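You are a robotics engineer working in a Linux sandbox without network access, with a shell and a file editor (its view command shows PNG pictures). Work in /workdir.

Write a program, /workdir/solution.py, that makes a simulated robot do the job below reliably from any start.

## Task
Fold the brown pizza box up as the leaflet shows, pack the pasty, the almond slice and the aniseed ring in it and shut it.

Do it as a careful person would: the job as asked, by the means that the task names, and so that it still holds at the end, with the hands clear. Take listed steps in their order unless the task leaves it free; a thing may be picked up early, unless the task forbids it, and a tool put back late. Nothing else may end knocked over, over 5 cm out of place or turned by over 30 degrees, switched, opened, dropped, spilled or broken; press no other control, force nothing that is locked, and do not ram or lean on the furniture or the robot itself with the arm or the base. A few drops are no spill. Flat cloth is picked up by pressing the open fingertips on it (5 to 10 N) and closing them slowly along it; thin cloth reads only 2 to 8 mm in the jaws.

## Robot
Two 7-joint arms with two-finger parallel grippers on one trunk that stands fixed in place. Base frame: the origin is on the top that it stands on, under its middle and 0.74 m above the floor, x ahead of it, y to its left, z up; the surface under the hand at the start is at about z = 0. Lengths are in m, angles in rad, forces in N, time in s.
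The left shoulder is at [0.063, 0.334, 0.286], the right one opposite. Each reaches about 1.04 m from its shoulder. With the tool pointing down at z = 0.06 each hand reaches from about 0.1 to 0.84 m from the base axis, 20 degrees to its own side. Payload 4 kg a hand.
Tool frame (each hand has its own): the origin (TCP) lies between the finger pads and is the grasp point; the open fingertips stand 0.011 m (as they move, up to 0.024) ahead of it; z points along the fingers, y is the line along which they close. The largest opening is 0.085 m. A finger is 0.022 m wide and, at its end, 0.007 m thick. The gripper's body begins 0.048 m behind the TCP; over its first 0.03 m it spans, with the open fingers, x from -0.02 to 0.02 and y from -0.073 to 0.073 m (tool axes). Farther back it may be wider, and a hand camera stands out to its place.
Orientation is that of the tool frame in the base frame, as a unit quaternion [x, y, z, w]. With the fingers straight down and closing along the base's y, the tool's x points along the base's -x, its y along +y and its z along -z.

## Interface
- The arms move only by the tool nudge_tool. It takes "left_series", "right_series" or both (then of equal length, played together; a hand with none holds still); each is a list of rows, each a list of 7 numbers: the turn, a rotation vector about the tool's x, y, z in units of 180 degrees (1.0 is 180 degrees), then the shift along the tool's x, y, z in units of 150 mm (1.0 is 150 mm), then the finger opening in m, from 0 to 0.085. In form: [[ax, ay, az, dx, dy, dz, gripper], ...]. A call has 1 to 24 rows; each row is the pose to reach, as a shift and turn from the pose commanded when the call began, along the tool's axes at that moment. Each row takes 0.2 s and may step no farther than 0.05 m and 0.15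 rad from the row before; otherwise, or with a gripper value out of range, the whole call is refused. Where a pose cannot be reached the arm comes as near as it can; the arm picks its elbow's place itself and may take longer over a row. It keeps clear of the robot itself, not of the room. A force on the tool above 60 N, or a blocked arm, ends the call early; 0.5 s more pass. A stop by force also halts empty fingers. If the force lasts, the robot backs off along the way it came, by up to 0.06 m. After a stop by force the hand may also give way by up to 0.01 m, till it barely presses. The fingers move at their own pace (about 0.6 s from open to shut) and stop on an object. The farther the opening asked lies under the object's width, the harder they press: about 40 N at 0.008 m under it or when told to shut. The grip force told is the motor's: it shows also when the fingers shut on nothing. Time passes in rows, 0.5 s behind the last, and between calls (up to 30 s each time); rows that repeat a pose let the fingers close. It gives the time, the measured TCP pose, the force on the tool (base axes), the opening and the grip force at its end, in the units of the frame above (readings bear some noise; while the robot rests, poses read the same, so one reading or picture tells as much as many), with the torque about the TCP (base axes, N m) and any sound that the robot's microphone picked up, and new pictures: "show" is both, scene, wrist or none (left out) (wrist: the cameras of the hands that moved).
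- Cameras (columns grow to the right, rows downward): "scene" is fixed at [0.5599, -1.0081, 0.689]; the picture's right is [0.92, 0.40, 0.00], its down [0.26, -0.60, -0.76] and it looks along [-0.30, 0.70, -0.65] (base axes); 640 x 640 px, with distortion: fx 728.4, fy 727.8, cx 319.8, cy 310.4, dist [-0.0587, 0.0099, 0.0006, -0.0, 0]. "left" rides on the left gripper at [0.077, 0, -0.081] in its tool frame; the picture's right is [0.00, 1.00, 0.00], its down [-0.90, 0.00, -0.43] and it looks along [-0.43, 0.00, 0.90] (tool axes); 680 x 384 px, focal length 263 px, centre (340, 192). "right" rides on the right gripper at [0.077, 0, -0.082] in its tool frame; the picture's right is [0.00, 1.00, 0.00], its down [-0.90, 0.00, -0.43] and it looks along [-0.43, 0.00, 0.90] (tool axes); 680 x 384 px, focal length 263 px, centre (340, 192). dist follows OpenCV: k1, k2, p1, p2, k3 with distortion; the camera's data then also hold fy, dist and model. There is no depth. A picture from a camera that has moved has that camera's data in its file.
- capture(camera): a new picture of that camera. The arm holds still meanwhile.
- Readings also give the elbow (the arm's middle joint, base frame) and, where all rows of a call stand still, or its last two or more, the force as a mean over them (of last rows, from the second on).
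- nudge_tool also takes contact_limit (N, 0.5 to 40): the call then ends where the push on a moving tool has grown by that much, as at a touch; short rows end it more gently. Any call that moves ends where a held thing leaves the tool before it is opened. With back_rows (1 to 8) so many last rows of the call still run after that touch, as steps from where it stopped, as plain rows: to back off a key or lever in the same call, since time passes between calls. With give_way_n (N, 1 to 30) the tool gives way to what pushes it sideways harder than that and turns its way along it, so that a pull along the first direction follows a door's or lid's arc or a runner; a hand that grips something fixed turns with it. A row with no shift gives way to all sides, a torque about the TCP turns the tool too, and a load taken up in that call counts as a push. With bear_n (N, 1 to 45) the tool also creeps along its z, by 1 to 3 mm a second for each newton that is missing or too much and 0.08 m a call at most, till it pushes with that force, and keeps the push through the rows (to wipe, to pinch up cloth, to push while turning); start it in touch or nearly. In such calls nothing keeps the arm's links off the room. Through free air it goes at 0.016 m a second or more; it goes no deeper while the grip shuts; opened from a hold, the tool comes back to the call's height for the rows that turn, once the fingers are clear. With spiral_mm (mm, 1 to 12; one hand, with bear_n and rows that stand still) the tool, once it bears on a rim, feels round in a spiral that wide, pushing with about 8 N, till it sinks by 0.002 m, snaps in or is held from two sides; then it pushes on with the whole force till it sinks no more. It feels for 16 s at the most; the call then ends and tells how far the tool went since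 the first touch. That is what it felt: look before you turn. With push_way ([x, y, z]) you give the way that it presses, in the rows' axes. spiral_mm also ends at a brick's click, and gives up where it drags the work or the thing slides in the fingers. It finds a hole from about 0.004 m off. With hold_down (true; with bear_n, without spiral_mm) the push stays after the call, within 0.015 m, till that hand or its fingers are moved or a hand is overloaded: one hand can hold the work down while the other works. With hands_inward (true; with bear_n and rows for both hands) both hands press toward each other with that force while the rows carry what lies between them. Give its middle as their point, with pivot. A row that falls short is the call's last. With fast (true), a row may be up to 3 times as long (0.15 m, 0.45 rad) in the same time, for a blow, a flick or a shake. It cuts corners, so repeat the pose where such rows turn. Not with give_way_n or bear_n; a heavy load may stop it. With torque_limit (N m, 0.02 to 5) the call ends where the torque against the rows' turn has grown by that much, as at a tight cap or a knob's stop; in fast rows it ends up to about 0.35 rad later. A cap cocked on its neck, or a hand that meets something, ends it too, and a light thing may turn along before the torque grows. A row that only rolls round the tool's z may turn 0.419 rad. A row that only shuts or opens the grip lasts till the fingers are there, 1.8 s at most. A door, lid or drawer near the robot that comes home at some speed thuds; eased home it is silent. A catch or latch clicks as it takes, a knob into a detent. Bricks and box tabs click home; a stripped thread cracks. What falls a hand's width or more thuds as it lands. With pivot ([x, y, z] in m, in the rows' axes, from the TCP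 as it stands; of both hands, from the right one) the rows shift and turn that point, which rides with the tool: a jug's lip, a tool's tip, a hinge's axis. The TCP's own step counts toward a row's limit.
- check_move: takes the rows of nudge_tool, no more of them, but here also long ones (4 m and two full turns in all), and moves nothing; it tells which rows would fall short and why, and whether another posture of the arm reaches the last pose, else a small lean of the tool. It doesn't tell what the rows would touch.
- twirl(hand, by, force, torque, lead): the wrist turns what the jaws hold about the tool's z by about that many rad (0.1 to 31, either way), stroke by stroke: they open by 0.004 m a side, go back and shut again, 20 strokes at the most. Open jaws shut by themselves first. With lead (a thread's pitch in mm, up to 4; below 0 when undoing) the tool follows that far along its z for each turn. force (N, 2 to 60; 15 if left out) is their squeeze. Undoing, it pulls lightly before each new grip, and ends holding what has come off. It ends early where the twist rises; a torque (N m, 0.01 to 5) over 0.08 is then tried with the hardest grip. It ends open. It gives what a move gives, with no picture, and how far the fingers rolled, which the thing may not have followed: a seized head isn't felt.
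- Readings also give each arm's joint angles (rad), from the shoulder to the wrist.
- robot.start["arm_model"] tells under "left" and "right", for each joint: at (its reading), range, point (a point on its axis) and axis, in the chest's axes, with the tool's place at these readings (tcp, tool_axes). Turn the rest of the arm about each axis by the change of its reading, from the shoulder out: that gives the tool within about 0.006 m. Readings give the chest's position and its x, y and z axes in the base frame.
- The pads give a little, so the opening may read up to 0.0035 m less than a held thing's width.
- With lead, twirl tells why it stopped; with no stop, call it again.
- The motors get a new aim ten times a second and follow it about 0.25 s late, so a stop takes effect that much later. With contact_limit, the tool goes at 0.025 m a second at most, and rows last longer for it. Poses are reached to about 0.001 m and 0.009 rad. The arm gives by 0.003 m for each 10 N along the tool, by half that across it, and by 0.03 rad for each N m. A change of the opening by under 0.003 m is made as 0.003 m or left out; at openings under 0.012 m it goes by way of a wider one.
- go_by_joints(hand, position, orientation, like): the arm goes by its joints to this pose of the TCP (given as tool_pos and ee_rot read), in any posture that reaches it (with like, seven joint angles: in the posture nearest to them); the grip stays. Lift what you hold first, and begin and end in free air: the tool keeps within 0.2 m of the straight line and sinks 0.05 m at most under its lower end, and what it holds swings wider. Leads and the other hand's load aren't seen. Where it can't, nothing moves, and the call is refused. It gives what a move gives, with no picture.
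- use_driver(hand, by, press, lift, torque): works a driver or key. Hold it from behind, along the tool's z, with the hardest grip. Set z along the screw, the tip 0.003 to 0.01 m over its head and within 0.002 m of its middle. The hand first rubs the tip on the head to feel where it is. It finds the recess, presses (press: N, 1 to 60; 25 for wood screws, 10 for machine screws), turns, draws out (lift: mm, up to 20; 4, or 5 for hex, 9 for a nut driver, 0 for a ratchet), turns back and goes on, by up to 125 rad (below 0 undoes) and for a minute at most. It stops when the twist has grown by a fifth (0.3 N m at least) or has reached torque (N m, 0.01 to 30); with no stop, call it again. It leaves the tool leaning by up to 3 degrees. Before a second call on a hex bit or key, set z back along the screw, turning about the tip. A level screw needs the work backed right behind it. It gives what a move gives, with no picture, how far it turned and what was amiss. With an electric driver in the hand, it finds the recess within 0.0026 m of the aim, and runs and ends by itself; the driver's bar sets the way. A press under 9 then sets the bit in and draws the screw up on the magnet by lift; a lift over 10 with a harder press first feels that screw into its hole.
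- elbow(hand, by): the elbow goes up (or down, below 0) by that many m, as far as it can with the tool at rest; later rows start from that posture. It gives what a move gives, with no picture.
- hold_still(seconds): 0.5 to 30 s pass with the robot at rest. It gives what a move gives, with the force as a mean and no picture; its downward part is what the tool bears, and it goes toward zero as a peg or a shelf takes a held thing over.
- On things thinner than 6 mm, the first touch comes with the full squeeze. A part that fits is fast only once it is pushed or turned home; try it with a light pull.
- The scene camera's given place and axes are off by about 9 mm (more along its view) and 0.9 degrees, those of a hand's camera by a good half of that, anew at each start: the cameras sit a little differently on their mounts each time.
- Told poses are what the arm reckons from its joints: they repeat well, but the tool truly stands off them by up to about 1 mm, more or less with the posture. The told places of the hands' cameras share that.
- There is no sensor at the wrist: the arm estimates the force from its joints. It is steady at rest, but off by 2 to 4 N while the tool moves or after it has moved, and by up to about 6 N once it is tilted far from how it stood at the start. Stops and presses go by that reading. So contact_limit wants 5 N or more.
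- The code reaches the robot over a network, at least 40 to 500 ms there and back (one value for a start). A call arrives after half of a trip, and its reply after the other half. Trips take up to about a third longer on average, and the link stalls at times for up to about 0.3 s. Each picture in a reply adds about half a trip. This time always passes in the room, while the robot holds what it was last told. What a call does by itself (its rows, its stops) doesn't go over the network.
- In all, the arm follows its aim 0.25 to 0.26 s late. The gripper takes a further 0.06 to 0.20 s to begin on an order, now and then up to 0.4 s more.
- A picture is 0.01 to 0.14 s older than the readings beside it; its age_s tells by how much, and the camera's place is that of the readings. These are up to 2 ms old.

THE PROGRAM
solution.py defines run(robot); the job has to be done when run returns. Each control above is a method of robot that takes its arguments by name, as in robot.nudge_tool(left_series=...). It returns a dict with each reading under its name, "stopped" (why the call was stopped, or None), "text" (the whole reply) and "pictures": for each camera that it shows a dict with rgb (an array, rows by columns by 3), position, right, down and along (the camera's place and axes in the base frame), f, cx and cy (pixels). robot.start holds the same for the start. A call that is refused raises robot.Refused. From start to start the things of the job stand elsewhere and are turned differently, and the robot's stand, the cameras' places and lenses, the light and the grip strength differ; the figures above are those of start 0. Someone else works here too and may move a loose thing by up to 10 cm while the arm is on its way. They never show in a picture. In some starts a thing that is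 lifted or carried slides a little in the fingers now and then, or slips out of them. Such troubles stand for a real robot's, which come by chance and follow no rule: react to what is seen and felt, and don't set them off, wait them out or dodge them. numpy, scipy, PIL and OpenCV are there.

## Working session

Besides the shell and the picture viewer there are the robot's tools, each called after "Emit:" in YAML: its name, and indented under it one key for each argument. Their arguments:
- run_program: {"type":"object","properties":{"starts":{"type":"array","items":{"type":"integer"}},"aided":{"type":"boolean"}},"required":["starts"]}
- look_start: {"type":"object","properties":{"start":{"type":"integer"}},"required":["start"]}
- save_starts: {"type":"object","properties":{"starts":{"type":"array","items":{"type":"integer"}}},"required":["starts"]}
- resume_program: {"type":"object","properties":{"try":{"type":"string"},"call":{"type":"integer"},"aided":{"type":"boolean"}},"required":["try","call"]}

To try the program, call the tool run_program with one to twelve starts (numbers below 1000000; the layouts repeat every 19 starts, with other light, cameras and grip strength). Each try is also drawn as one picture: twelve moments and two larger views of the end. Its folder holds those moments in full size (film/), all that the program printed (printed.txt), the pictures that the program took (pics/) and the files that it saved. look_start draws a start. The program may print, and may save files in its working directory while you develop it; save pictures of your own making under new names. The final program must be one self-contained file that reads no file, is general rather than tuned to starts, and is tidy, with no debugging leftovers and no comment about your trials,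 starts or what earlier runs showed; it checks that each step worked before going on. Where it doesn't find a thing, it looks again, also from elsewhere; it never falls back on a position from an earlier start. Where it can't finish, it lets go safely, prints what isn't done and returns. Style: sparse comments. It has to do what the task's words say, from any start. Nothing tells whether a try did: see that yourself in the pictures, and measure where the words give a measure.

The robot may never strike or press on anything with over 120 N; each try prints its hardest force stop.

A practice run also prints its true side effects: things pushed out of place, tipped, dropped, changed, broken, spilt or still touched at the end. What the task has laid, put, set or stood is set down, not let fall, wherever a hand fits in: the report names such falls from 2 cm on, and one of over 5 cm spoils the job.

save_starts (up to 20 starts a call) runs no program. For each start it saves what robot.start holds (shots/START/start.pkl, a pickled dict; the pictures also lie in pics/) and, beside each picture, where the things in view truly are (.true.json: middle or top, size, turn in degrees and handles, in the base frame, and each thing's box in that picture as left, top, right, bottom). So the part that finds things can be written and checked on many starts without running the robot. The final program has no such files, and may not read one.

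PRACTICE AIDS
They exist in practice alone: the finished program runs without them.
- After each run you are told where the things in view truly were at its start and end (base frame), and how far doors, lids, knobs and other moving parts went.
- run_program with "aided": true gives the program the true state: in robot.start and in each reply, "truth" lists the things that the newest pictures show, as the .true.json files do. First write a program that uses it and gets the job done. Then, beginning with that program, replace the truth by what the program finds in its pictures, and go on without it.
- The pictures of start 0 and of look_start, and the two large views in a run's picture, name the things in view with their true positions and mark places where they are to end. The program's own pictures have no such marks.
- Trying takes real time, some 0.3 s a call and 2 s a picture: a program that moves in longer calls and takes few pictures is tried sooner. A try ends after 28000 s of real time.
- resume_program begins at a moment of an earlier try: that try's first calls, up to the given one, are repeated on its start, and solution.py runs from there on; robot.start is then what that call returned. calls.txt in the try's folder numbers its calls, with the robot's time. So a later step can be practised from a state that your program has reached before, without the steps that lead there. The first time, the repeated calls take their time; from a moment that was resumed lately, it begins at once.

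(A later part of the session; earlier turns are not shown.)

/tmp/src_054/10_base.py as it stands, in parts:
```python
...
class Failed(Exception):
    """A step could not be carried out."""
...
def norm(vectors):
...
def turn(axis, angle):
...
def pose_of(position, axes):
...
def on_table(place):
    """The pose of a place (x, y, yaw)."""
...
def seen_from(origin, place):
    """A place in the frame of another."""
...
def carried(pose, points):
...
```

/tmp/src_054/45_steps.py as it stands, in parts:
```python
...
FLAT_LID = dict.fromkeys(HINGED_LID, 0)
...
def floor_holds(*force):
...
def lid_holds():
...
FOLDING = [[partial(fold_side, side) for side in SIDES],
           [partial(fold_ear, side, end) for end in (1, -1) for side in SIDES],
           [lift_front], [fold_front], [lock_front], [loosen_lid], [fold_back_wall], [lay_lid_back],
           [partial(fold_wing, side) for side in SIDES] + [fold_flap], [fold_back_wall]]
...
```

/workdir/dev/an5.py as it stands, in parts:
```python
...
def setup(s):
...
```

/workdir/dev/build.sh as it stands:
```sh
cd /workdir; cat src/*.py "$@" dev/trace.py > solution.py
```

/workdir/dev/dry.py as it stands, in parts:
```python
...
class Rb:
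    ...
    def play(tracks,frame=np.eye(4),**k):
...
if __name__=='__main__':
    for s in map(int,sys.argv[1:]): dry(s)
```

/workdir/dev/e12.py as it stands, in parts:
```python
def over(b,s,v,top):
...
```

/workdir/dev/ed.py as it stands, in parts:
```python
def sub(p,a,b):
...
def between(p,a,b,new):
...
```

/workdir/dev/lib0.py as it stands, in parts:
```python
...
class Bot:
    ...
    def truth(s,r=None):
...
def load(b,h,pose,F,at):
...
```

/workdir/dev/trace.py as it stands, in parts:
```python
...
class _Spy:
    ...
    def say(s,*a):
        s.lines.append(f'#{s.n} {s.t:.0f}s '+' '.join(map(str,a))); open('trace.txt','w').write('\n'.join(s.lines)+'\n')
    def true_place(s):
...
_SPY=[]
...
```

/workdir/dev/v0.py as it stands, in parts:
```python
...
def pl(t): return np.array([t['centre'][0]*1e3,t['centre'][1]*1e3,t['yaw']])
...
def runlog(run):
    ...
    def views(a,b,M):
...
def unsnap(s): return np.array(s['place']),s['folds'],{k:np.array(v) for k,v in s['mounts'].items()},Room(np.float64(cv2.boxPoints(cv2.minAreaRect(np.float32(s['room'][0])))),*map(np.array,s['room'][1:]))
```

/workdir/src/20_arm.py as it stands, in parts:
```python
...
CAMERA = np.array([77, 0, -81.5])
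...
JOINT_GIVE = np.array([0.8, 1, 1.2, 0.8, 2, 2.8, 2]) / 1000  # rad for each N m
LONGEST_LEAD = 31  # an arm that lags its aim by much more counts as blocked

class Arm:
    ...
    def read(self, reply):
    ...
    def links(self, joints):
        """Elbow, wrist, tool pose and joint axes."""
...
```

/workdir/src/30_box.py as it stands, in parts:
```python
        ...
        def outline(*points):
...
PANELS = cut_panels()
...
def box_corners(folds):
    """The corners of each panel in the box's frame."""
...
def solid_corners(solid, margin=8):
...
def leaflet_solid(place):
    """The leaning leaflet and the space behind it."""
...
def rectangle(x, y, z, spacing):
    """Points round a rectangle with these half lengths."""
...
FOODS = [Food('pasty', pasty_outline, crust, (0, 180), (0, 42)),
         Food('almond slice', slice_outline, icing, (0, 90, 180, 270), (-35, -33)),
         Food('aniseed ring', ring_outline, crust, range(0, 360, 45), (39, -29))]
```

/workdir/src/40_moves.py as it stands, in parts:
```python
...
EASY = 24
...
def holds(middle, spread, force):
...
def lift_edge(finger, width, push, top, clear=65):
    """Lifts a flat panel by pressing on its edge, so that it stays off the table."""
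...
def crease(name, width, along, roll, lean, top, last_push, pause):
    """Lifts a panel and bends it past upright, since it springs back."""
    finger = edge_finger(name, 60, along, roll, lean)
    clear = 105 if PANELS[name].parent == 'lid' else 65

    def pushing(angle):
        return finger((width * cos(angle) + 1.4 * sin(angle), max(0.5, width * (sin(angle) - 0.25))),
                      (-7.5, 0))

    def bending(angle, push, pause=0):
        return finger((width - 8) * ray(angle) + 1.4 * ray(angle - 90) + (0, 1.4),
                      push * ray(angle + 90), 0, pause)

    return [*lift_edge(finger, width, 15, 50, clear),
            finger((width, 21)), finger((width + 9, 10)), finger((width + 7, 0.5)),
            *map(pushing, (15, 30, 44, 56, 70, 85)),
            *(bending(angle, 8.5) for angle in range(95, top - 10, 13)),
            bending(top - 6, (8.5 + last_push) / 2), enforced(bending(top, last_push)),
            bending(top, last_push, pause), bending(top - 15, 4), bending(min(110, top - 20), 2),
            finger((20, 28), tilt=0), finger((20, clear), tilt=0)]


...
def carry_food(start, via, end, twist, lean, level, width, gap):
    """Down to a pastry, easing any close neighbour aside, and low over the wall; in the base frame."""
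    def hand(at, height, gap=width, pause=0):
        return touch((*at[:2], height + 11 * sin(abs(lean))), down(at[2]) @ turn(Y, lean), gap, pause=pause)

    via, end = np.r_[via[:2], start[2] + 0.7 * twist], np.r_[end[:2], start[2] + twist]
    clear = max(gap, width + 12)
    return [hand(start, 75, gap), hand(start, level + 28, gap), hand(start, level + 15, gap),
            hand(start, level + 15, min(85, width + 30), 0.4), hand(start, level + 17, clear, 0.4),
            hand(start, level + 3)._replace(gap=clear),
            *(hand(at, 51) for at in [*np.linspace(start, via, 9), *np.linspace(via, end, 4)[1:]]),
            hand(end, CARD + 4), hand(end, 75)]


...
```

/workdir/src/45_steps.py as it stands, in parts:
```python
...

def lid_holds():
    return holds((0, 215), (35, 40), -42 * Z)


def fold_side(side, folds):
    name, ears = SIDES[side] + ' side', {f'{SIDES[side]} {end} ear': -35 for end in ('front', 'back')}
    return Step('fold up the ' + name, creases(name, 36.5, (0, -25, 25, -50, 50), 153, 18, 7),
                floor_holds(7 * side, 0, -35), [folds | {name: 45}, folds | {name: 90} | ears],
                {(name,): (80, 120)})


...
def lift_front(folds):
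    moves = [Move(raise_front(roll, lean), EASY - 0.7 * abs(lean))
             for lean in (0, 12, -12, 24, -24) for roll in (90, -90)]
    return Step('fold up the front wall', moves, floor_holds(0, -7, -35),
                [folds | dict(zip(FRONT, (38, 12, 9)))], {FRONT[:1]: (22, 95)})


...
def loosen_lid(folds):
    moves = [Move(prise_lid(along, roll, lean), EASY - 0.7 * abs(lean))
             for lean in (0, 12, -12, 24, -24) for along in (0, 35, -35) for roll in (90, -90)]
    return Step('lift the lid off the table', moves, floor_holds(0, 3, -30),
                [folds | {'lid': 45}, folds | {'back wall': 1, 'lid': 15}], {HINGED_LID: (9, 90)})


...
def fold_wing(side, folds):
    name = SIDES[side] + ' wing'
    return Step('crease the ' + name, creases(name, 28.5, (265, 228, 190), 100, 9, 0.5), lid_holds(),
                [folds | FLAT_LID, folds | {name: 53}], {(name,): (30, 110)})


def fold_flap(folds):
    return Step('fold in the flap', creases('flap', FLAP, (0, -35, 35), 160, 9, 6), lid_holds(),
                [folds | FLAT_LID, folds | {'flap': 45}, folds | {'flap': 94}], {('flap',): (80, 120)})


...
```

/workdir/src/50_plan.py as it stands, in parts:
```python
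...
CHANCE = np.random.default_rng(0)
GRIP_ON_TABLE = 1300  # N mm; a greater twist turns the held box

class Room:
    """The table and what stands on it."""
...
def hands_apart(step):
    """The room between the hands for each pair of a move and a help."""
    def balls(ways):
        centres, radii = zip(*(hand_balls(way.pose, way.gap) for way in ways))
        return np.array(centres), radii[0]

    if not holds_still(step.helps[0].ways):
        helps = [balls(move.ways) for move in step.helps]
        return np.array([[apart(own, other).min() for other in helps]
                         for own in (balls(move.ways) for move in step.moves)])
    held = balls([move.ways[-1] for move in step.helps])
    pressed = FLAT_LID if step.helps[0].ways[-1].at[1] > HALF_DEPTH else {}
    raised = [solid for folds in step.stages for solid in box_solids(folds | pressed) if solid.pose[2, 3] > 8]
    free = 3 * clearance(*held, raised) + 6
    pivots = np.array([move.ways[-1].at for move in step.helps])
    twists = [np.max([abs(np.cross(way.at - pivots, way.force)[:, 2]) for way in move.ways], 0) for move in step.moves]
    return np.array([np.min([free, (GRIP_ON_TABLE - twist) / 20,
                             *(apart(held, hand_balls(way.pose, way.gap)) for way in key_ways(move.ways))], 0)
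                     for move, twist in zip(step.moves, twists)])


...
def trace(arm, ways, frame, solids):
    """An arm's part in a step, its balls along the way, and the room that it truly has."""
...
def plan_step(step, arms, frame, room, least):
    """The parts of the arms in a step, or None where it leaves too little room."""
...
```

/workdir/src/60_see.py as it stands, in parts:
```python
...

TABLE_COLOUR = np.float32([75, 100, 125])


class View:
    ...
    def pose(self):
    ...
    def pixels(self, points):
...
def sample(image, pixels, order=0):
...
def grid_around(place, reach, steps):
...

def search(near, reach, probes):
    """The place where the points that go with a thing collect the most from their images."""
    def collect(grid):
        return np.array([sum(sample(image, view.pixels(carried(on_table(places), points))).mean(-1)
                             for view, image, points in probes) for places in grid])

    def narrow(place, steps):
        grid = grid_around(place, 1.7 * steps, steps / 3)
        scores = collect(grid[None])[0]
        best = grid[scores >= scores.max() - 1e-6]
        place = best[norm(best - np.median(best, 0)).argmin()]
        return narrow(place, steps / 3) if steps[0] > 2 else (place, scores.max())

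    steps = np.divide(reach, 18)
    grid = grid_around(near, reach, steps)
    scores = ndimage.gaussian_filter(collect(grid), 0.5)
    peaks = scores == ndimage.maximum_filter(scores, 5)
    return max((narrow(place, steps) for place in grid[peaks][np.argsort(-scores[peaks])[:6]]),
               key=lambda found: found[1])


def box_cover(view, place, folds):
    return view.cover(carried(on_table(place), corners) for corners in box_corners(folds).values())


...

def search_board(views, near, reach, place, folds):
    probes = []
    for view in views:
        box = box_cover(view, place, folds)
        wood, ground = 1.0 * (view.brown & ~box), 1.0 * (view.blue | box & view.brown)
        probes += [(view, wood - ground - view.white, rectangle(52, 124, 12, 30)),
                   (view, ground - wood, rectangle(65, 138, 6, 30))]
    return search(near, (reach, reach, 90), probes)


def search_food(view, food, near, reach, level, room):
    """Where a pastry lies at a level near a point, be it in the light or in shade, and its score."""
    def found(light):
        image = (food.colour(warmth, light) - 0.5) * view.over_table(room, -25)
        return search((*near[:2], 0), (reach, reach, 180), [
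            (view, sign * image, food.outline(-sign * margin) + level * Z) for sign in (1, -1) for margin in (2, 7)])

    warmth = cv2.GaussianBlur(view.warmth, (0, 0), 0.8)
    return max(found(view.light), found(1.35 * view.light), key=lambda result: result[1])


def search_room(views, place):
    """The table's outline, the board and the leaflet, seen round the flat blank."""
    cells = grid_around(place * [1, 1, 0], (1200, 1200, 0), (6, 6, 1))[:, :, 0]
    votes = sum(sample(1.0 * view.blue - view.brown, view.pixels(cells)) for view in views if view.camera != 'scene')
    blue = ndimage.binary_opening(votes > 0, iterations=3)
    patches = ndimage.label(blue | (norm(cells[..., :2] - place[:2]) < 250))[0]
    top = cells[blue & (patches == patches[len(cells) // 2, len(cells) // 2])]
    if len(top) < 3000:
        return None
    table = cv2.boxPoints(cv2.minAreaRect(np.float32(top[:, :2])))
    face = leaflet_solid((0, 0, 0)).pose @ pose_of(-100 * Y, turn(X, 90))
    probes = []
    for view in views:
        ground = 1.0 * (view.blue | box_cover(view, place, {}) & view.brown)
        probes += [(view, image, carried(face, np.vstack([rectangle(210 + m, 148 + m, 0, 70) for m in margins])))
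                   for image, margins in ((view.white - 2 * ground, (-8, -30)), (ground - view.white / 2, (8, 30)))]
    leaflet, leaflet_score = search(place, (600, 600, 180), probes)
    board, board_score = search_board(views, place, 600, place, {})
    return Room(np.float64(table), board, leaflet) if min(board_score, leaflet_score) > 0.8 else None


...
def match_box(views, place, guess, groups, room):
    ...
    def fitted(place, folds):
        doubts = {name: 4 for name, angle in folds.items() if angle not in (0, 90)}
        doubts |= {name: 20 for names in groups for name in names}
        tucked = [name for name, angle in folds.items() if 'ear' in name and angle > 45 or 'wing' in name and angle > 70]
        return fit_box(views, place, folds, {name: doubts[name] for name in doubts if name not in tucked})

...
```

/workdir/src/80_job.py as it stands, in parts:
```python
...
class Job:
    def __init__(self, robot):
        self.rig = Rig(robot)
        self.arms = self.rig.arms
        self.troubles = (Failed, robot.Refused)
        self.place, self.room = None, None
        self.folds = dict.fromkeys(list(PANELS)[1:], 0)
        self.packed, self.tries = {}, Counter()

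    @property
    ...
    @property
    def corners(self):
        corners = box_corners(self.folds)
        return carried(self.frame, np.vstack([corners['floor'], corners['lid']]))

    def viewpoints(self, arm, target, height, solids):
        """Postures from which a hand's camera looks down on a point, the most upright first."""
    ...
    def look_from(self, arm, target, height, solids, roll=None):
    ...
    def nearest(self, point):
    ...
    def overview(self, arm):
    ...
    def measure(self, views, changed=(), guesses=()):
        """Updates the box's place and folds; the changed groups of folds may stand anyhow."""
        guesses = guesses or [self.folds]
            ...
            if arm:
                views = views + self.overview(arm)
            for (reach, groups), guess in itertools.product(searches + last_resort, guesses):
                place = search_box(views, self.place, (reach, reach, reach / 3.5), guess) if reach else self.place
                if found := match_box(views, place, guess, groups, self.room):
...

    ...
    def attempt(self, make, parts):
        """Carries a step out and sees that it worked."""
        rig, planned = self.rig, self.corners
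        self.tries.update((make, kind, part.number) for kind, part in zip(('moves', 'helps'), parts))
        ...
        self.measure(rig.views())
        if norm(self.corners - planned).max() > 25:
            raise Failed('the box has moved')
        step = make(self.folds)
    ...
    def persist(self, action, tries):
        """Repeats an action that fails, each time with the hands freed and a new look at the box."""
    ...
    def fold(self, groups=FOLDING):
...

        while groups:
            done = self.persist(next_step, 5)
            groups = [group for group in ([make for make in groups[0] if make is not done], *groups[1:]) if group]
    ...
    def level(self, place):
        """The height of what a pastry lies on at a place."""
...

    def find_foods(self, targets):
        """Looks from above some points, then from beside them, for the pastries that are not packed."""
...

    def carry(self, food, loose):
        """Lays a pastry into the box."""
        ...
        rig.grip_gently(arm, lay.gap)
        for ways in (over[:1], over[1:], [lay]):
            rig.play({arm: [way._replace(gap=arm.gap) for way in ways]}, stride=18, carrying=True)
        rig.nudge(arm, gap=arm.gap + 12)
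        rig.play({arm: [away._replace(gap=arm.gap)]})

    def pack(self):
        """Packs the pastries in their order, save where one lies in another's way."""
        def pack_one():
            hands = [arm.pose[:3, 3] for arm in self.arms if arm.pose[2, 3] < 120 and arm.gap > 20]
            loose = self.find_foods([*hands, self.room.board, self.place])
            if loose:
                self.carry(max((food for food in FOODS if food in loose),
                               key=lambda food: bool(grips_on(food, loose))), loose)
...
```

```bash
cd /workdir; cp -r src /tmp/src_055; cat > /tmp/e.py <<'EOF'
exec(open('/workdir/dev/ed.py').read())
sub('20','LONGEST_LEAD = 31 ','LONGEST_LEAD = 32.5 ')
sub('40',"""    return [*lift_edge(finger, width, 15, 50, clear),""","""    return [*lift_edge(finger, width, 18, 50, clear),""")
sub('40',"""    clear = max(gap, width + 12)
    return [hand(start, 75, gap), hand(start, level + 28, gap), hand(start, level + 15, gap),
            hand(start, level + 15, min(85, width + 30), 0.4), hand(start, level + 17, clear, 0.4),
            hand(start, level + 3)._replace(gap=clear),
""","""    clear, spread = max(gap, width + 12), hand(start, level + 15, min(85, width + 30), 0.4)
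    return [hand(start, 75, gap), hand(start, level + 28, gap), hand(start, level + 15, gap),
            spread, spread._replace(gap=clear), hand(start, level + 3)._replace(gap=clear),
""")
sub('45',"""def lid_holds():
    return holds((0, 215), (35, 40), -42 * Z)""","""def lid_holds(*force):
    return holds((0, 215), (35, 40), np.array(force, float))""")
sub('45',"floor_holds(7 * side, 0, -35)","floor_holds(11 * side, 0, -43)")
sub('45',"floor_holds(0, -7, -35)","floor_holds(0, -9, -43)")
sub('45',"floor_holds(0, 3, -30)","floor_holds(0, 5, -38)")
sub('45',"""100, 9, 0.5), lid_holds(),
                [folds | FLAT_LID,""","""100, 9, 0.5),
                lid_holds(11 * side, 0, -43), [folds | FLAT_LID,""")
sub('45',"160, 9, 6), lid_holds(),","160, 9, 6), lid_holds(0, 9, -43),")
sub('60',"""TABLE_COLOUR = np.float32([75, 100, 125])
""","""TABLE_COLOUR = np.float32([75, 100, 125])
TUCKED = {'ear': 45, 'wing': 70, 'lid': 85}  # folded farther, these lie within the walls' outline
""")
sub('60',"""if 'ear' in name and angle > 45 or 'wing' in name and angle > 70]""","""if angle > TUCKED.get(name.split()[-1], 180)]""")
between('60','def search(near, reach, probes):','def box_cover(','''def collect(places, probes):
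    """What the points that go with a thing collect from their images, with the thing at some places."""
    return sum(sample(image, view.pixels(carried(on_table(places), points))).mean(-1) for view, image, points in probes)


def search(near, reach, probes, count=18):
    """The place where a thing's probes collect the most, and how much."""
    def narrow(place, steps):
        grid = grid_around(place, 1.7 * steps, steps / 3)
        scores = collect(grid, probes)
        best = grid[scores >= scores.max() - 1e-6]
        place = best[norm(best - np.median(best, 0)).argmin()]
        return narrow(place, steps / 3) if steps[0] > 2 else (place, scores.max())

    steps = np.divide(reach, count)
    grid = grid_around(near, reach, steps)
    scores = ndimage.gaussian_filter(np.array([collect(places, probes) for places in grid]), 0.5)
    peaks = scores == ndimage.maximum_filter(scores, 5)
    return max((narrow(place, steps) for place in grid[peaks][np.argsort(-scores[peaks])[:6]]),
               key=lambda found: found[1])


def track(place, probes):
    """Where a thing stands now: where it stood, unless it is plainly seen elsewhere."""
    found, score = search(place, (120, 120, 30), probes, 6)
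    return found if score > max(1, collect(place, probes) + 0.3) else place


''')
between('60','def search_board(','def search_food(','''def board_probes(views, place, folds):
    probes = []
    for view in views:
        box = box_cover(view, place, folds)
        wood, ground = 1.0 * (view.brown & ~box), 1.0 * (view.blue | box & view.brown)
        probes += [(view, wood - ground - view.white, rectangle(52, 124, 12, 30)),
                   (view, ground - wood, rectangle(65, 138, 6, 30))]
    return probes


def leaflet_probes(views, place, folds):
    face = leaflet_solid((0, 0, 0)).pose @ pose_of(-100 * Y, turn(X, 90))
    probes = []
    for view in views:
        ground = 1.0 * (view.blue | box_cover(view, place, folds) & view.brown)
        probes += [(view, image, carried(face, np.vstack([rectangle(210 + m, 148 + m, 0, 70) for m in margins])))
                   for image, margins in ((view.white - 2 * ground, (-8, -30)), (ground - view.white / 2, (8, 30)))]
    return probes


''')
between('60',"""    face = leaflet_solid((0, 0, 0)).pose @ pose_of(-100 * Y, turn(X, 90))
    probes = []
    for view in views:
        ground = 1.0 * (view.blue | box_cover(view, place, {}) & view.brown)""","    return Room(np.float64",'''    leaflet, leaflet_score = search(place, (600, 600, 180), leaflet_probes(views, place, {}))
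    board, board_score = search(place, (600, 600, 90), board_probes(views, place, {}))
''')
EOF
python /tmp/e.py; cat dev/ed.py; sed -n '/^def search_room/,/^def outline_marks/p' src/60_see.py; cat > dev/trk.py <<'EOF'
exec(open('/workdir/dev/v0.py').read())
np.set_printoptions(precision=0)
for run in sys.argv[2:]:
    log,snaps,rv=runlog(run); out={'leaflet':[],'baking board':[]}; t0=time.time()
    for a,b in list((a,b) for a,b in zip(snaps,snaps[1:]) if a['tag']=='measure' and b['tag']=='measured')[::int(sys.argv[1])]:
        place,folds,M,room=unsnap(b); views=rv(a['pics']-a['views'],a['pics'],M)
        for name,old,f in (('leaflet',room.leaflet,leaflet_probes),('baking board',room.board,board_probes)):
            tr=[pl(l['truth'][name]) for l in log if name in l['truth'] and l['n']<=a['n']]; P=f(views,place,folds); p,sc=search(old,(120,120,30),P,6); s0=collect(old,P)
            out[name].append((sc-s0,f"#{a['n']} {s0:.1f}>{sc:.1f} e{norm((old-tr[-1])[:2]):.0f}>{norm((p-tr[-1])[:2]):.0f}"))
    for k,v in out.items(): print(run,k[:4],len(v),'|'.join(t for _,t in sorted(v)[::-1][:6]),f'{time.time()-t0:.0f}s',flush=True)
EOF
export OMP_NUM_THREADS=1; python dev/trk.py 1 055_start17 054_start10 055_start7 > /tmp/t1 & python dev/trk.py 1 055_start15 055_start22 054_start11; wait; cat /tmp/t1
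```

```text
Shell command timed out.
Tool interaction exceeded 880.0 seconds.
```

```bash

```

```text
(no output)
```

```bash
cd /workdir; ps aux | grep python | head -5 | cut -c1-150; cat /tmp/t1; cat dev/ed.py; diff -rq src /tmp/src_055; sed -n '/^def search_room/,/^def outline_marks/p' src/60_see.py; ls dev/trk.py; nproc; uptime; ls -t /tmp/bash_jobs.*/ | head -3
```

```text
agent     9841  0.0  0.0   4320  2688 ?        S    21:43   0:00 grep python
055_start17 leaf 45 #507 0.5>1.9 e29>8|#485 0.5>1.9 e29>10|#463 0.5>1.9 e29>6|#529 0.5>1.8 e29>1|#435 0.5>1.6 e29>9|#397 0.3>0.8 e4>120 50s
055_start17 baki 45 #435 1.9>2.6 e2>5|#135 1.5>2.1 e2>7|#124 1.5>2.0 e2>5|#172 1.8>2.3 e2>5|#151 1.5>2.0 e2>6|#276 1.5>2.0 e2>4 50s
def sub(p,a,b):
    import glob
    p=glob.glob('/workdir/src/'+p+'*')[0] if p[0].isdigit() else '/workdir/'+p
    s=open(p).read(); assert s.count(a)>=1,(p,a); open(p,'w').write(s.replace(a,b))
def between(p,a,b,new):
    import glob
    p=glob.glob('/workdir/src/'+p+'*')[0]; s=open(p).read(); i=s.index(a); j=s.index(b,i+1) if b else len(s); open(p,'w').write(s[:i]+new+s[j:])
Files src/20_arm.py and /tmp/src_055/20_arm.py differ
Files src/40_moves.py and /tmp/src_055/40_moves.py differ
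Files src/45_steps.py and /tmp/src_055/45_steps.py differ
Files src/60_see.py and /tmp/src_055/60_see.py differ
def search_room(views, place):
    """The table's outline, the board and the leaflet, seen round the flat blank."""
    cells = grid_around(place * [1, 1, 0], (1200, 1200, 0), (6, 6, 1))[:, :, 0]
    votes = sum(sample(1.0 * view.blue - view.brown, view.pixels(cells)) for view in views if view.camera != 'scene')
    blue = ndimage.binary_opening(votes > 0, iterations=3)
    patches = ndimage.label(blue | (norm(cells[..., :2] - place[:2]) < 250))[0]
    top = cells[blue & (patches == patches[len(cells) // 2, len(cells) // 2])]
    if len(top) < 3000:
        return None
    table = cv2.boxPoints(cv2.minAreaRect(np.float32(top[:, :2])))
    leaflet, leaflet_score = search(place, (600, 600, 180), leaflet_probes(views, place, {}))
    board, board_score = search(place, (600, 600, 90), board_probes(views, place, {}))
    return Room(np.float64(table), board, leaflet) if min(board_score, leaflet_score) > 0.8 else None


def outline_marks(view, place, folds, reach):
dev/trk.py
2
 21:43:56 up 12:46,  0 users,  load average: 0.00, 1.14, 1.83
396996ca6b73
8c6c2ef6328a
e8933bb65918
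```

```bash
cd /workdir; free -m; for j in $(ls -t /tmp/bash_jobs.*/ | head -4); do echo "-- $j"; tail -n 4 /tmp/bash_jobs.*/$j/stdout /tmp/bash_jobs.*/$j/stderr 2>/dev/null | cut -c1-200 | grep -v "^$\|==>"; done | tail -12
export OMP_NUM_THREADS=1; timeout 200 python dev/trk.py 3 054_start10 055_start15
```

```text
               total        used        free      shared  buff/cache   available
Mem:            3984         282        3789          13          73        3702
Swap:              0           0           0
-- 48f796e9234a
               total        used        free      shared  buff/cache   available
Mem:            3984         282        3789          13          73        3702
Swap:              0           0           0
-- 8c6c2ef6328a
def outline_marks(view, place, folds, reach):
055_start15 leaf 48 #233 0.6>1.0 e1>85|#389 0.7>1.0 e1>34|#223 0.6>0.9 e1>96|#168 0.3>0.6 e1>83|#324 0.8>1.1 e1>11|#174 0.3>0.6 e1>58 53s
055_start15 baki 48 #538 1.8>2.9 e6>1|#543 1.7>2.7 e6>1|#531 2.2>3.1 e6>2|#549 1.8>2.6 e6>1|#554 1.7>2.5 e6>2|#155 2.6>2.9 e2>1 53s
-- e8933bb65918
   ['rs', 'ls', 'rfe', 'lfe', 'rbe', 'lbe', 'front', 'prise', 'raise', 'lay', 'rw', 'lw', 'flap', 'raise2', 'carry']
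1 [ 345. -419.   17.] rs:7/24 ls:13/16 rfe:-75/20 lfe:-58/24 rbe:20/16 lbe:20/-3 front:-350/19 prise:24/24 raise:-103/-1 lay:24/21 rw:24/24 lw:24/7 flap:24/14 raise2:24/-1 carry:-25/-1 8s
054_start10 leaf 15 #398 0.6>1.1 e3>132|#504 0.7>1.0 e40>10|#246 0.9>1.1 e3>152|#33 0.5>0.8 e3>17|#185 0.9>1.1 e3>2|#105 0.7>0.9 e3>8 18s
054_start10 baki 15 #267 1.2>1.5 e2>2|#212 1.2>1.4 e2>3|#69 1.2>1.4 e2>6|#185 1.1>1.3 e2>2|#33 1.0>1.2 e2>5|#504 3.5>3.7 e2>2 18s
055_start15 leaf 16 #223 0.6>0.9 e1>96|#174 0.3>0.6 e1>58|#339 0.8>1.0 e1>10|#148 0.6>0.8 e1>11|#91 1.0>1.2 e1>7|#69 0.8>0.9 e1>24 19s
055_start15 baki 16 #543 1.7>2.7 e6>1|#402 3.1>3.4 e1>1|#281 2.2>2.4 e2>2|#174 2.5>2.7 e2>1|#444 3.3>3.4 e1>1|#253 1.8>2.0 e2>1 19s
```

```bash
cd /workdir; cat > /tmp/e.py <<'EOF'
exec(open('/workdir/dev/ed.py').read())
sub('60',"score > max(1, collect(place, probes) + 0.3)","score > max(1.3, collect(place, probes) + 0.8)")
sub('80',"""        self.packed, self.tries = {}, Counter()
""","""        self.packed, self.trails, self.tries = {}, {}, Counter()
""")
sub('80',"""    def corners(self):
        corners = box_corners(self.folds)
        return carried(self.frame, np.vstack([corners['floor'], corners['lid']]))
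""","""    def landmarks(self):
        corners = box_corners(self.folds)
        return np.vstack([carried(self.frame, corners['floor']), carried(self.frame, corners['lid']),
                          2 * self.room.leaflet])
""")
sub('80',"""self.rig, self.corners""","""self.rig, self.landmarks""")
sub('80',"""        if norm(self.corners - planned).max() > 25:
            raise Failed('the box has moved')""","""        if norm(self.landmarks - planned).max() > 25:
            raise Failed('the box or the leaflet has moved')""")
sub('80',"""                views = views + self.overview(arm)
""","""                views = views + self.overview(arm)
            self.room.leaflet = track(self.room.leaflet, leaflet_probes(views[-3:], self.place, self.folds))
""")
between('80',"    def find_foods(self, targets):","    def carry(self",'''    def foods_near(self, target, foods):
        """Looks from above a point for some pastries."""
        room, found = self.room, {}
        [view] = self.look_from(self.nearest(target), target, 290, self.solids)
        room.board = track(room.board, board_probes([view], self.place, self.folds))
        room.leaflet = track(room.leaflet, leaflet_probes([view], self.place, self.folds))
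        for food in foods:
            place, score = search_food(view, food, target, 150, self.level(target), room)
            if self.level(place) != self.level(target):
                place, score = search_food(view, food, place, 40, self.level(place), room)
            if score > 1.22:
                found[food] = place
        return found

    def find_foods(self):
        """The pastries that are not packed; each is sought where it has last been, then beside that."""
        loose, trails = {}, [*reversed(self.trails.items()), *((food, [self.room.board]) for food in FOODS)]
        for aside, (sought, trail) in itertools.product(((0, 0), (70, 70), (-70, -70), (70, -70), (-70, 70)), trails):
            for target in trail:
                missing = [food for food in FOODS if food not in loose | self.packed]
                if sought not in missing:
                    break
                for food, place in self.foods_near(target[:2] + aside, missing).items():
                    spot = seen_from(self.place, place)
                    if abs(carried(on_table(spot), food.outline(0))[:, :2] - (0, 4)).max() < 78:
                        self.packed[food] = spot
                    else:
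                        loose[food] = place
        if len(loose | self.packed) < len(FOODS):
            raise Failed('a pastry is not in sight')
        return loose

''')
sub('80',"""        for ways in (over[:1], over[1:], [lay]):
            rig.play({arm: [way._replace(gap=arm.gap) for way in ways]}, stride=18, carrying=True)
""","""        try:
            for ways in (over[:1], over[1:], [lay]):
                rig.play({arm: [way._replace(gap=arm.gap) for way in ways]}, stride=18, carrying=True)
        finally:
            self.trails[food] = [arm.pose[:3, 3], *(way.at for way in over[::3])]
""")
sub('80',"""            hands = [arm.pose[:3, 3] for arm in self.arms if arm.pose[2, 3] < 120 and arm.gap > 20]
            loose = self.find_foods([*hands, self.room.board, self.place])
            if loose:
""","""            if loose := self.find_foods():
""")
EOF
python /tmp/e.py; grep -n "search_board\|self.corners\|\.corners" src/*.py dev/trace.py dev/dry*.py; cat > /tmp/a.py <<'EOF'
exec(open('/workdir/dev/v0.py').read())
np.set_printoptions(precision=0)
# which table points can be looked at from 290, and by which arm
class Rb:
    class Refused(Exception): pass
for run in ('055_start17','055_start15'):
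    log,snaps,rv=runlog(run); s=[s for s in snaps if s['tag']=='pack'][0]
    r=Rb(); r.start=pickle.load(open(f'/workdir/shots/{run[-2:]}/start.pkl','rb')); job=Job(r); job.place,f,M,job.room=unsnap(s); job.folds|=f
    print(run,job.place)
    for t in np.linspace(job.room.board[:2],job.place[:2],8):
        out=[]
        for arm in job.arms:
            P=job.viewpoints(arm,t,290,job.solids); c=carried(arm.links(P)[2],CAMERA[None])[:,0] if len(P) else None
            out.append((len(P),len(P) and round(norm(c[0,:2]-t))))
        print(t,job.nearest(t).name,out)
EOF
timeout 200 python /tmp/a.py
```

```text
055_start17 [255. 308. -35.]
[ 272. -481.] right [(24, 70), (519, 0)]
[ 269. -368.] right [(139, 0), (405, 0)]
[ 267. -255.] right [(290, 0), (376, 0)]
[ 265. -143.] right [(461, 0), (436, 0)]
[262. -30.] right [(509, 0), (513, 0)]
[260.  82.] left [(494, 0), (493, 0)]
[257. 195.] left [(406, 0), (419, 0)]
[255. 308.] left [(318, 0), (231, 0)]
055_start15 [ 326. -495.    3.]
[ 558. -577.] right [(0, 0), (567, 0)]
[ 524. -566.] right [(0, 0), (594, 0)]
[ 491. -554.] right [(1, 220), (602, 0)]
[ 458. -542.] right [(1, 220), (603, 0)]
[ 425. -531.] right [(6, 220), (596, 0)]
[ 392. -519.] right [(7, 220), (572, 0)]
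[ 359. -507.] right [(7, 220), (547, 0)]
[ 326. -495.] right [(12, 140), (521, 0)]
```

```bash
cd /workdir; cat > /tmp/e.py <<'EOF'
exec(open('/workdir/dev/ed.py').read())
sub('80',"2 * self.room.leaflet])","solid_corners(leaflet_solid(self.room.leaflet))])")
EOF
python /tmp/e.py; cat > dev/first.py <<'EOF'
exec(open('/workdir/dev/an5.py').read().split("if __name__")[0])
np.set_printoptions(precision=0)
for s in range(19):
    arms,place,room=setup(s); out=[]
    for make in FOLDING[0]:
        st=make(dict.fromkeys(list(PANELS)[1:],0))
        for least in (13,8,3):
            if p:=plan_step(st,arms,on_table(place),room,least): out.append(f"{least}:{p[0].arm.name[0]} off{abs(p[0].ways[0].at[1]-p[1].ways[0].at[1]):.0f} r{norm((on_table(place)@p[1].ways[-1].pose)[:2,3]-p[1].arm.shoulder[:2]):.0f}"); break
        else: out.append('none')
    print(s,*out,sep=' | ',flush=True)
EOF
OMP_NUM_THREADS=1 timeout 400 python dev/first.py
```

```text
0 | 13:r off50 r679 | 3:r off50 r704
1 | 13:r off50 r742 | 8:r off50 r742
2 | 13:l off50 r260 | 13:r off50 r706
3 | 8:l off50 r252 | 8:r off43 r770
4 | 3:l off50 r252 | 13:r off50 r762
5 | 13:l off50 r285 | 13:r off50 r713
6 | 13:l off50 r275 | 13:r off50 r715
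7 | 13:r off50 r625 | 3:r off50 r664
8 | 13:l off50 r247 | 13:r off50 r724
9 | 3:l off50 r163 | none
10 | 3:r off43 r265 | none
11 | 13:r off50 r730 | 3:r off43 r740
12 | 8:l off50 r276 | 13:r off50 r766
13 | 13:r off50 r720 | 3:r off43 r731
14 | 13:r off50 r716 | 3:r off43 r726
15 | 13:l off50 r283 | 13:r off50 r772
16 | 3:l off43 r202 | 13:l off50 r237
17 | 13:l off50 r176 | none
18 | 13:l off50 r255 | 13:r off50 r768
```

```bash
cd /workdir; cat > /tmp/e.py <<'EOF'
exec(open('/workdir/dev/ed.py').read())
sub('50',"GRIP_ON_TABLE = 1300  # N mm; a greater twist turns the held box","TWIST_MERIT = (800, 1200, 1800), (EASY, 6, 0)  # by N mm; a great twist turns the held box")
sub('50',"(GRIP_ON_TABLE - twist) / 20,","np.interp(twist, *TWIST_MERIT),")
sub('dev/first.py',"range(19)","map(int,sys.argv[1:])")
sub('dev/first.py',"(13,8,3)","(13,10,8,6,5,4,3)")
EOF
python /tmp/e.py; export OMP_NUM_THREADS=1; timeout 100 python dev/first.py 9 10 17 3 4; timeout 400 python dev/dry.py 10
```

```text
9 | 6:l off50 r163 | none
10 | 6:l off50 r403 | none
17 | 13:l off50 r176 | none
3 | 10:l off50 r252 | 8:r off43 r770
4 | 6:l off50 r252 | 13:r off50 r779
10 [169.  58. -14.] trsR3 ->[154.  88.  16.] tlsR rbeL lbeR rfeL ->[229. 238. -14.] lfeR tfwR tfwR tthR ottL tbwL tlbL trwL itfL ->[214. 253. -38.] tlwL tbwL8 pas alm ani ->[ 259.  328. -110.] itbR tlsR 136s
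```

```bash
cd /workdir; cat > /tmp/e.py <<'EOF'
exec(open('/workdir/dev/ed.py').read())
sub('80',"self.persist(next_step, 5)","self.persist(next_step, 8)")
sub('dev/trace.py',"""        s.lines.append(f'#{s.n} {s.t:.0f}s '+' '.join(map(str,a))); open(""","""        l=f'#{s.n} {s.t:.0f}s '+' '.join(map(str,a)); s.lines+=[l]*(l not in s.lines[-1:]); open(""")
sub('dev/trace.py',"_SPY=[]\n","""_SPY=[]
_tk=track
def track(p,P):
    r=_tk(p,P)
    if norm(r-p)>12: _SPY[0].say('  TRACKED',p,r,[(t['centre'],t['yaw']) for k,t in _SPY[0].truth.items() if k in('leaflet','baking board')])
    return r
""")
EOF
python /tmp/e.py; sh dev/build.sh; cat > /tmp/a.py <<'EOF'
# replay find_foods / measure on logged pictures with a stub
exec(open('/workdir/dev/v0.py').read())
np.set_printoptions(precision=0)
class Rb:
    class Refused(Exception): pass
log,snaps,rv=runlog('055_start17'); s=[s for s in snaps if s['tag']=='pack'][0]
r=Rb(); r.start=pickle.load(open(f'/workdir/shots/17/start.pkl','rb')); job=Job(r); job.place,f,M,job.room=unsnap(s); job.folds|=f
caps=[l['n'] for l in log if l['call']=='capture']
seq=iter([409,409,409])
def lf(arm,t,h,sol): i=caps.index(next(seq)); print('look',t); return rv(i,i+1,M)
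job.look_from=lf
print({k.name:v for k,v in job.find_foods().items()},job.room.leaflet,job.room.board)
i=caps.index(435); job.measure(rv(i-2,i+2,M)); print(job.place,job.landmarks.shape)
i=caps.index(444); v=rv(i,i+1,M)[0]; print(search_food(v,FOODS[0],np.array([205,-12.]),150,0,job.room))
v=rv(0,snaps[0]['pics'],M); R=search_room(v[:-2],np.array(snaps[0]['place'])); print(R.board,R.leaflet)
EOF
OMP_NUM_THREADS=1 timeout 200 python /tmp/a.py
```

```text
look [ 272. -481.]
Traceback (most recent call last):
  File "/tmp/a.py", line 12, in <module>
    print({k.name:v for k,v in job.find_foods().items()},job.room.leaflet,job.room.board)
                               ~~~~~~~~~~~~~~^^
  File "<string>", line 1800, in find_foods
  File "<string>", line 1785, in foods_near
  File "<string>", line 1774, in level
  File "<string>", line 66, in seen_from
ValueError: operands could not be broadcast together with shapes (2,) (3,) 
```

```bash
cd /workdir; cat src/10_base.py | sed -n '1,87p'
```

```text
"""Folds the pizza box, packs the three pastries into it and shuts it.

Lengths are in mm, angles in degrees (joints in rad), forces in N; poses are 4 x 4 matrices.
The box's frame lies on the table under the middle of its floor, with y toward the lid.
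"""
import contextlib
import itertools
import re
from collections import Counter, namedtuple
from functools import cache, partial

import cv2
import numpy as np
from scipy import ndimage, optimize, sparse, spatial, special
from scipy.spatial.transform import Rotation

X, Y, Z = np.eye(3)


class Failed(Exception):
    """A step could not be carried out."""


# ---------------------------------------------------------------- geometry

def cos(angle):
    return np.cos(np.radians(angle))


def sin(angle):
    return np.sin(np.radians(angle))


def ray(angle):
    return np.array([cos(angle), sin(angle)])


def norm(vectors):
    return np.linalg.norm(vectors, axis=-1)


def wrap(angle, half=180):
    return (angle + half) % (2 * half) - half


def turn(axis, angle):
    cross = np.cross(np.eye(3), axis)
    angle = np.asarray(angle)[..., None, None]
    return np.eye(3) + sin(angle) * cross + (1 - cos(angle)) * (cross @ cross)


def pose_of(position, axes):
    pose = np.zeros(np.broadcast_shapes(np.shape(position)[:-1], axes.shape[:-2]) + (4, 4))
    pose[..., :3, :3], pose[..., :3, 3], pose[..., 3, 3] = axes, position, 1
    return pose


def on_table(place):
    """The pose of a place (x, y, yaw)."""
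    place = np.asarray(place, float)
    return pose_of(place * [1, 1, 0], turn(Z, place[..., 2]))


def seen_from(origin, place):
    """A place in the frame of another."""
    return (place - origin) @ turn(Z, origin[2])


def carried(pose, points):
    return points @ np.swapaxes(pose[..., :3, :3], -1, -2) + pose[..., None, :3, 3]


def shifted(pose, by):
    return pose_of(pose[..., :3, 3] + by, pose[..., :3, :3])


def down(camera_side, tilt=0, toward=0):
    """Tool axes with the fingers down, the wrist tilted toward a heading."""
    upright = turn(Z, camera_side) @ np.diag([1.0, -1.0, -1.0])
    return turn([-sin(toward), cos(toward), 0], tilt) @ upright


def tip_length(gap):
    """How far the fingertips stand ahead of the TCP."""
    return np.sqrt(57.5 ** 2 - (gap / 2 - 5.5) ** 2) - 33
```

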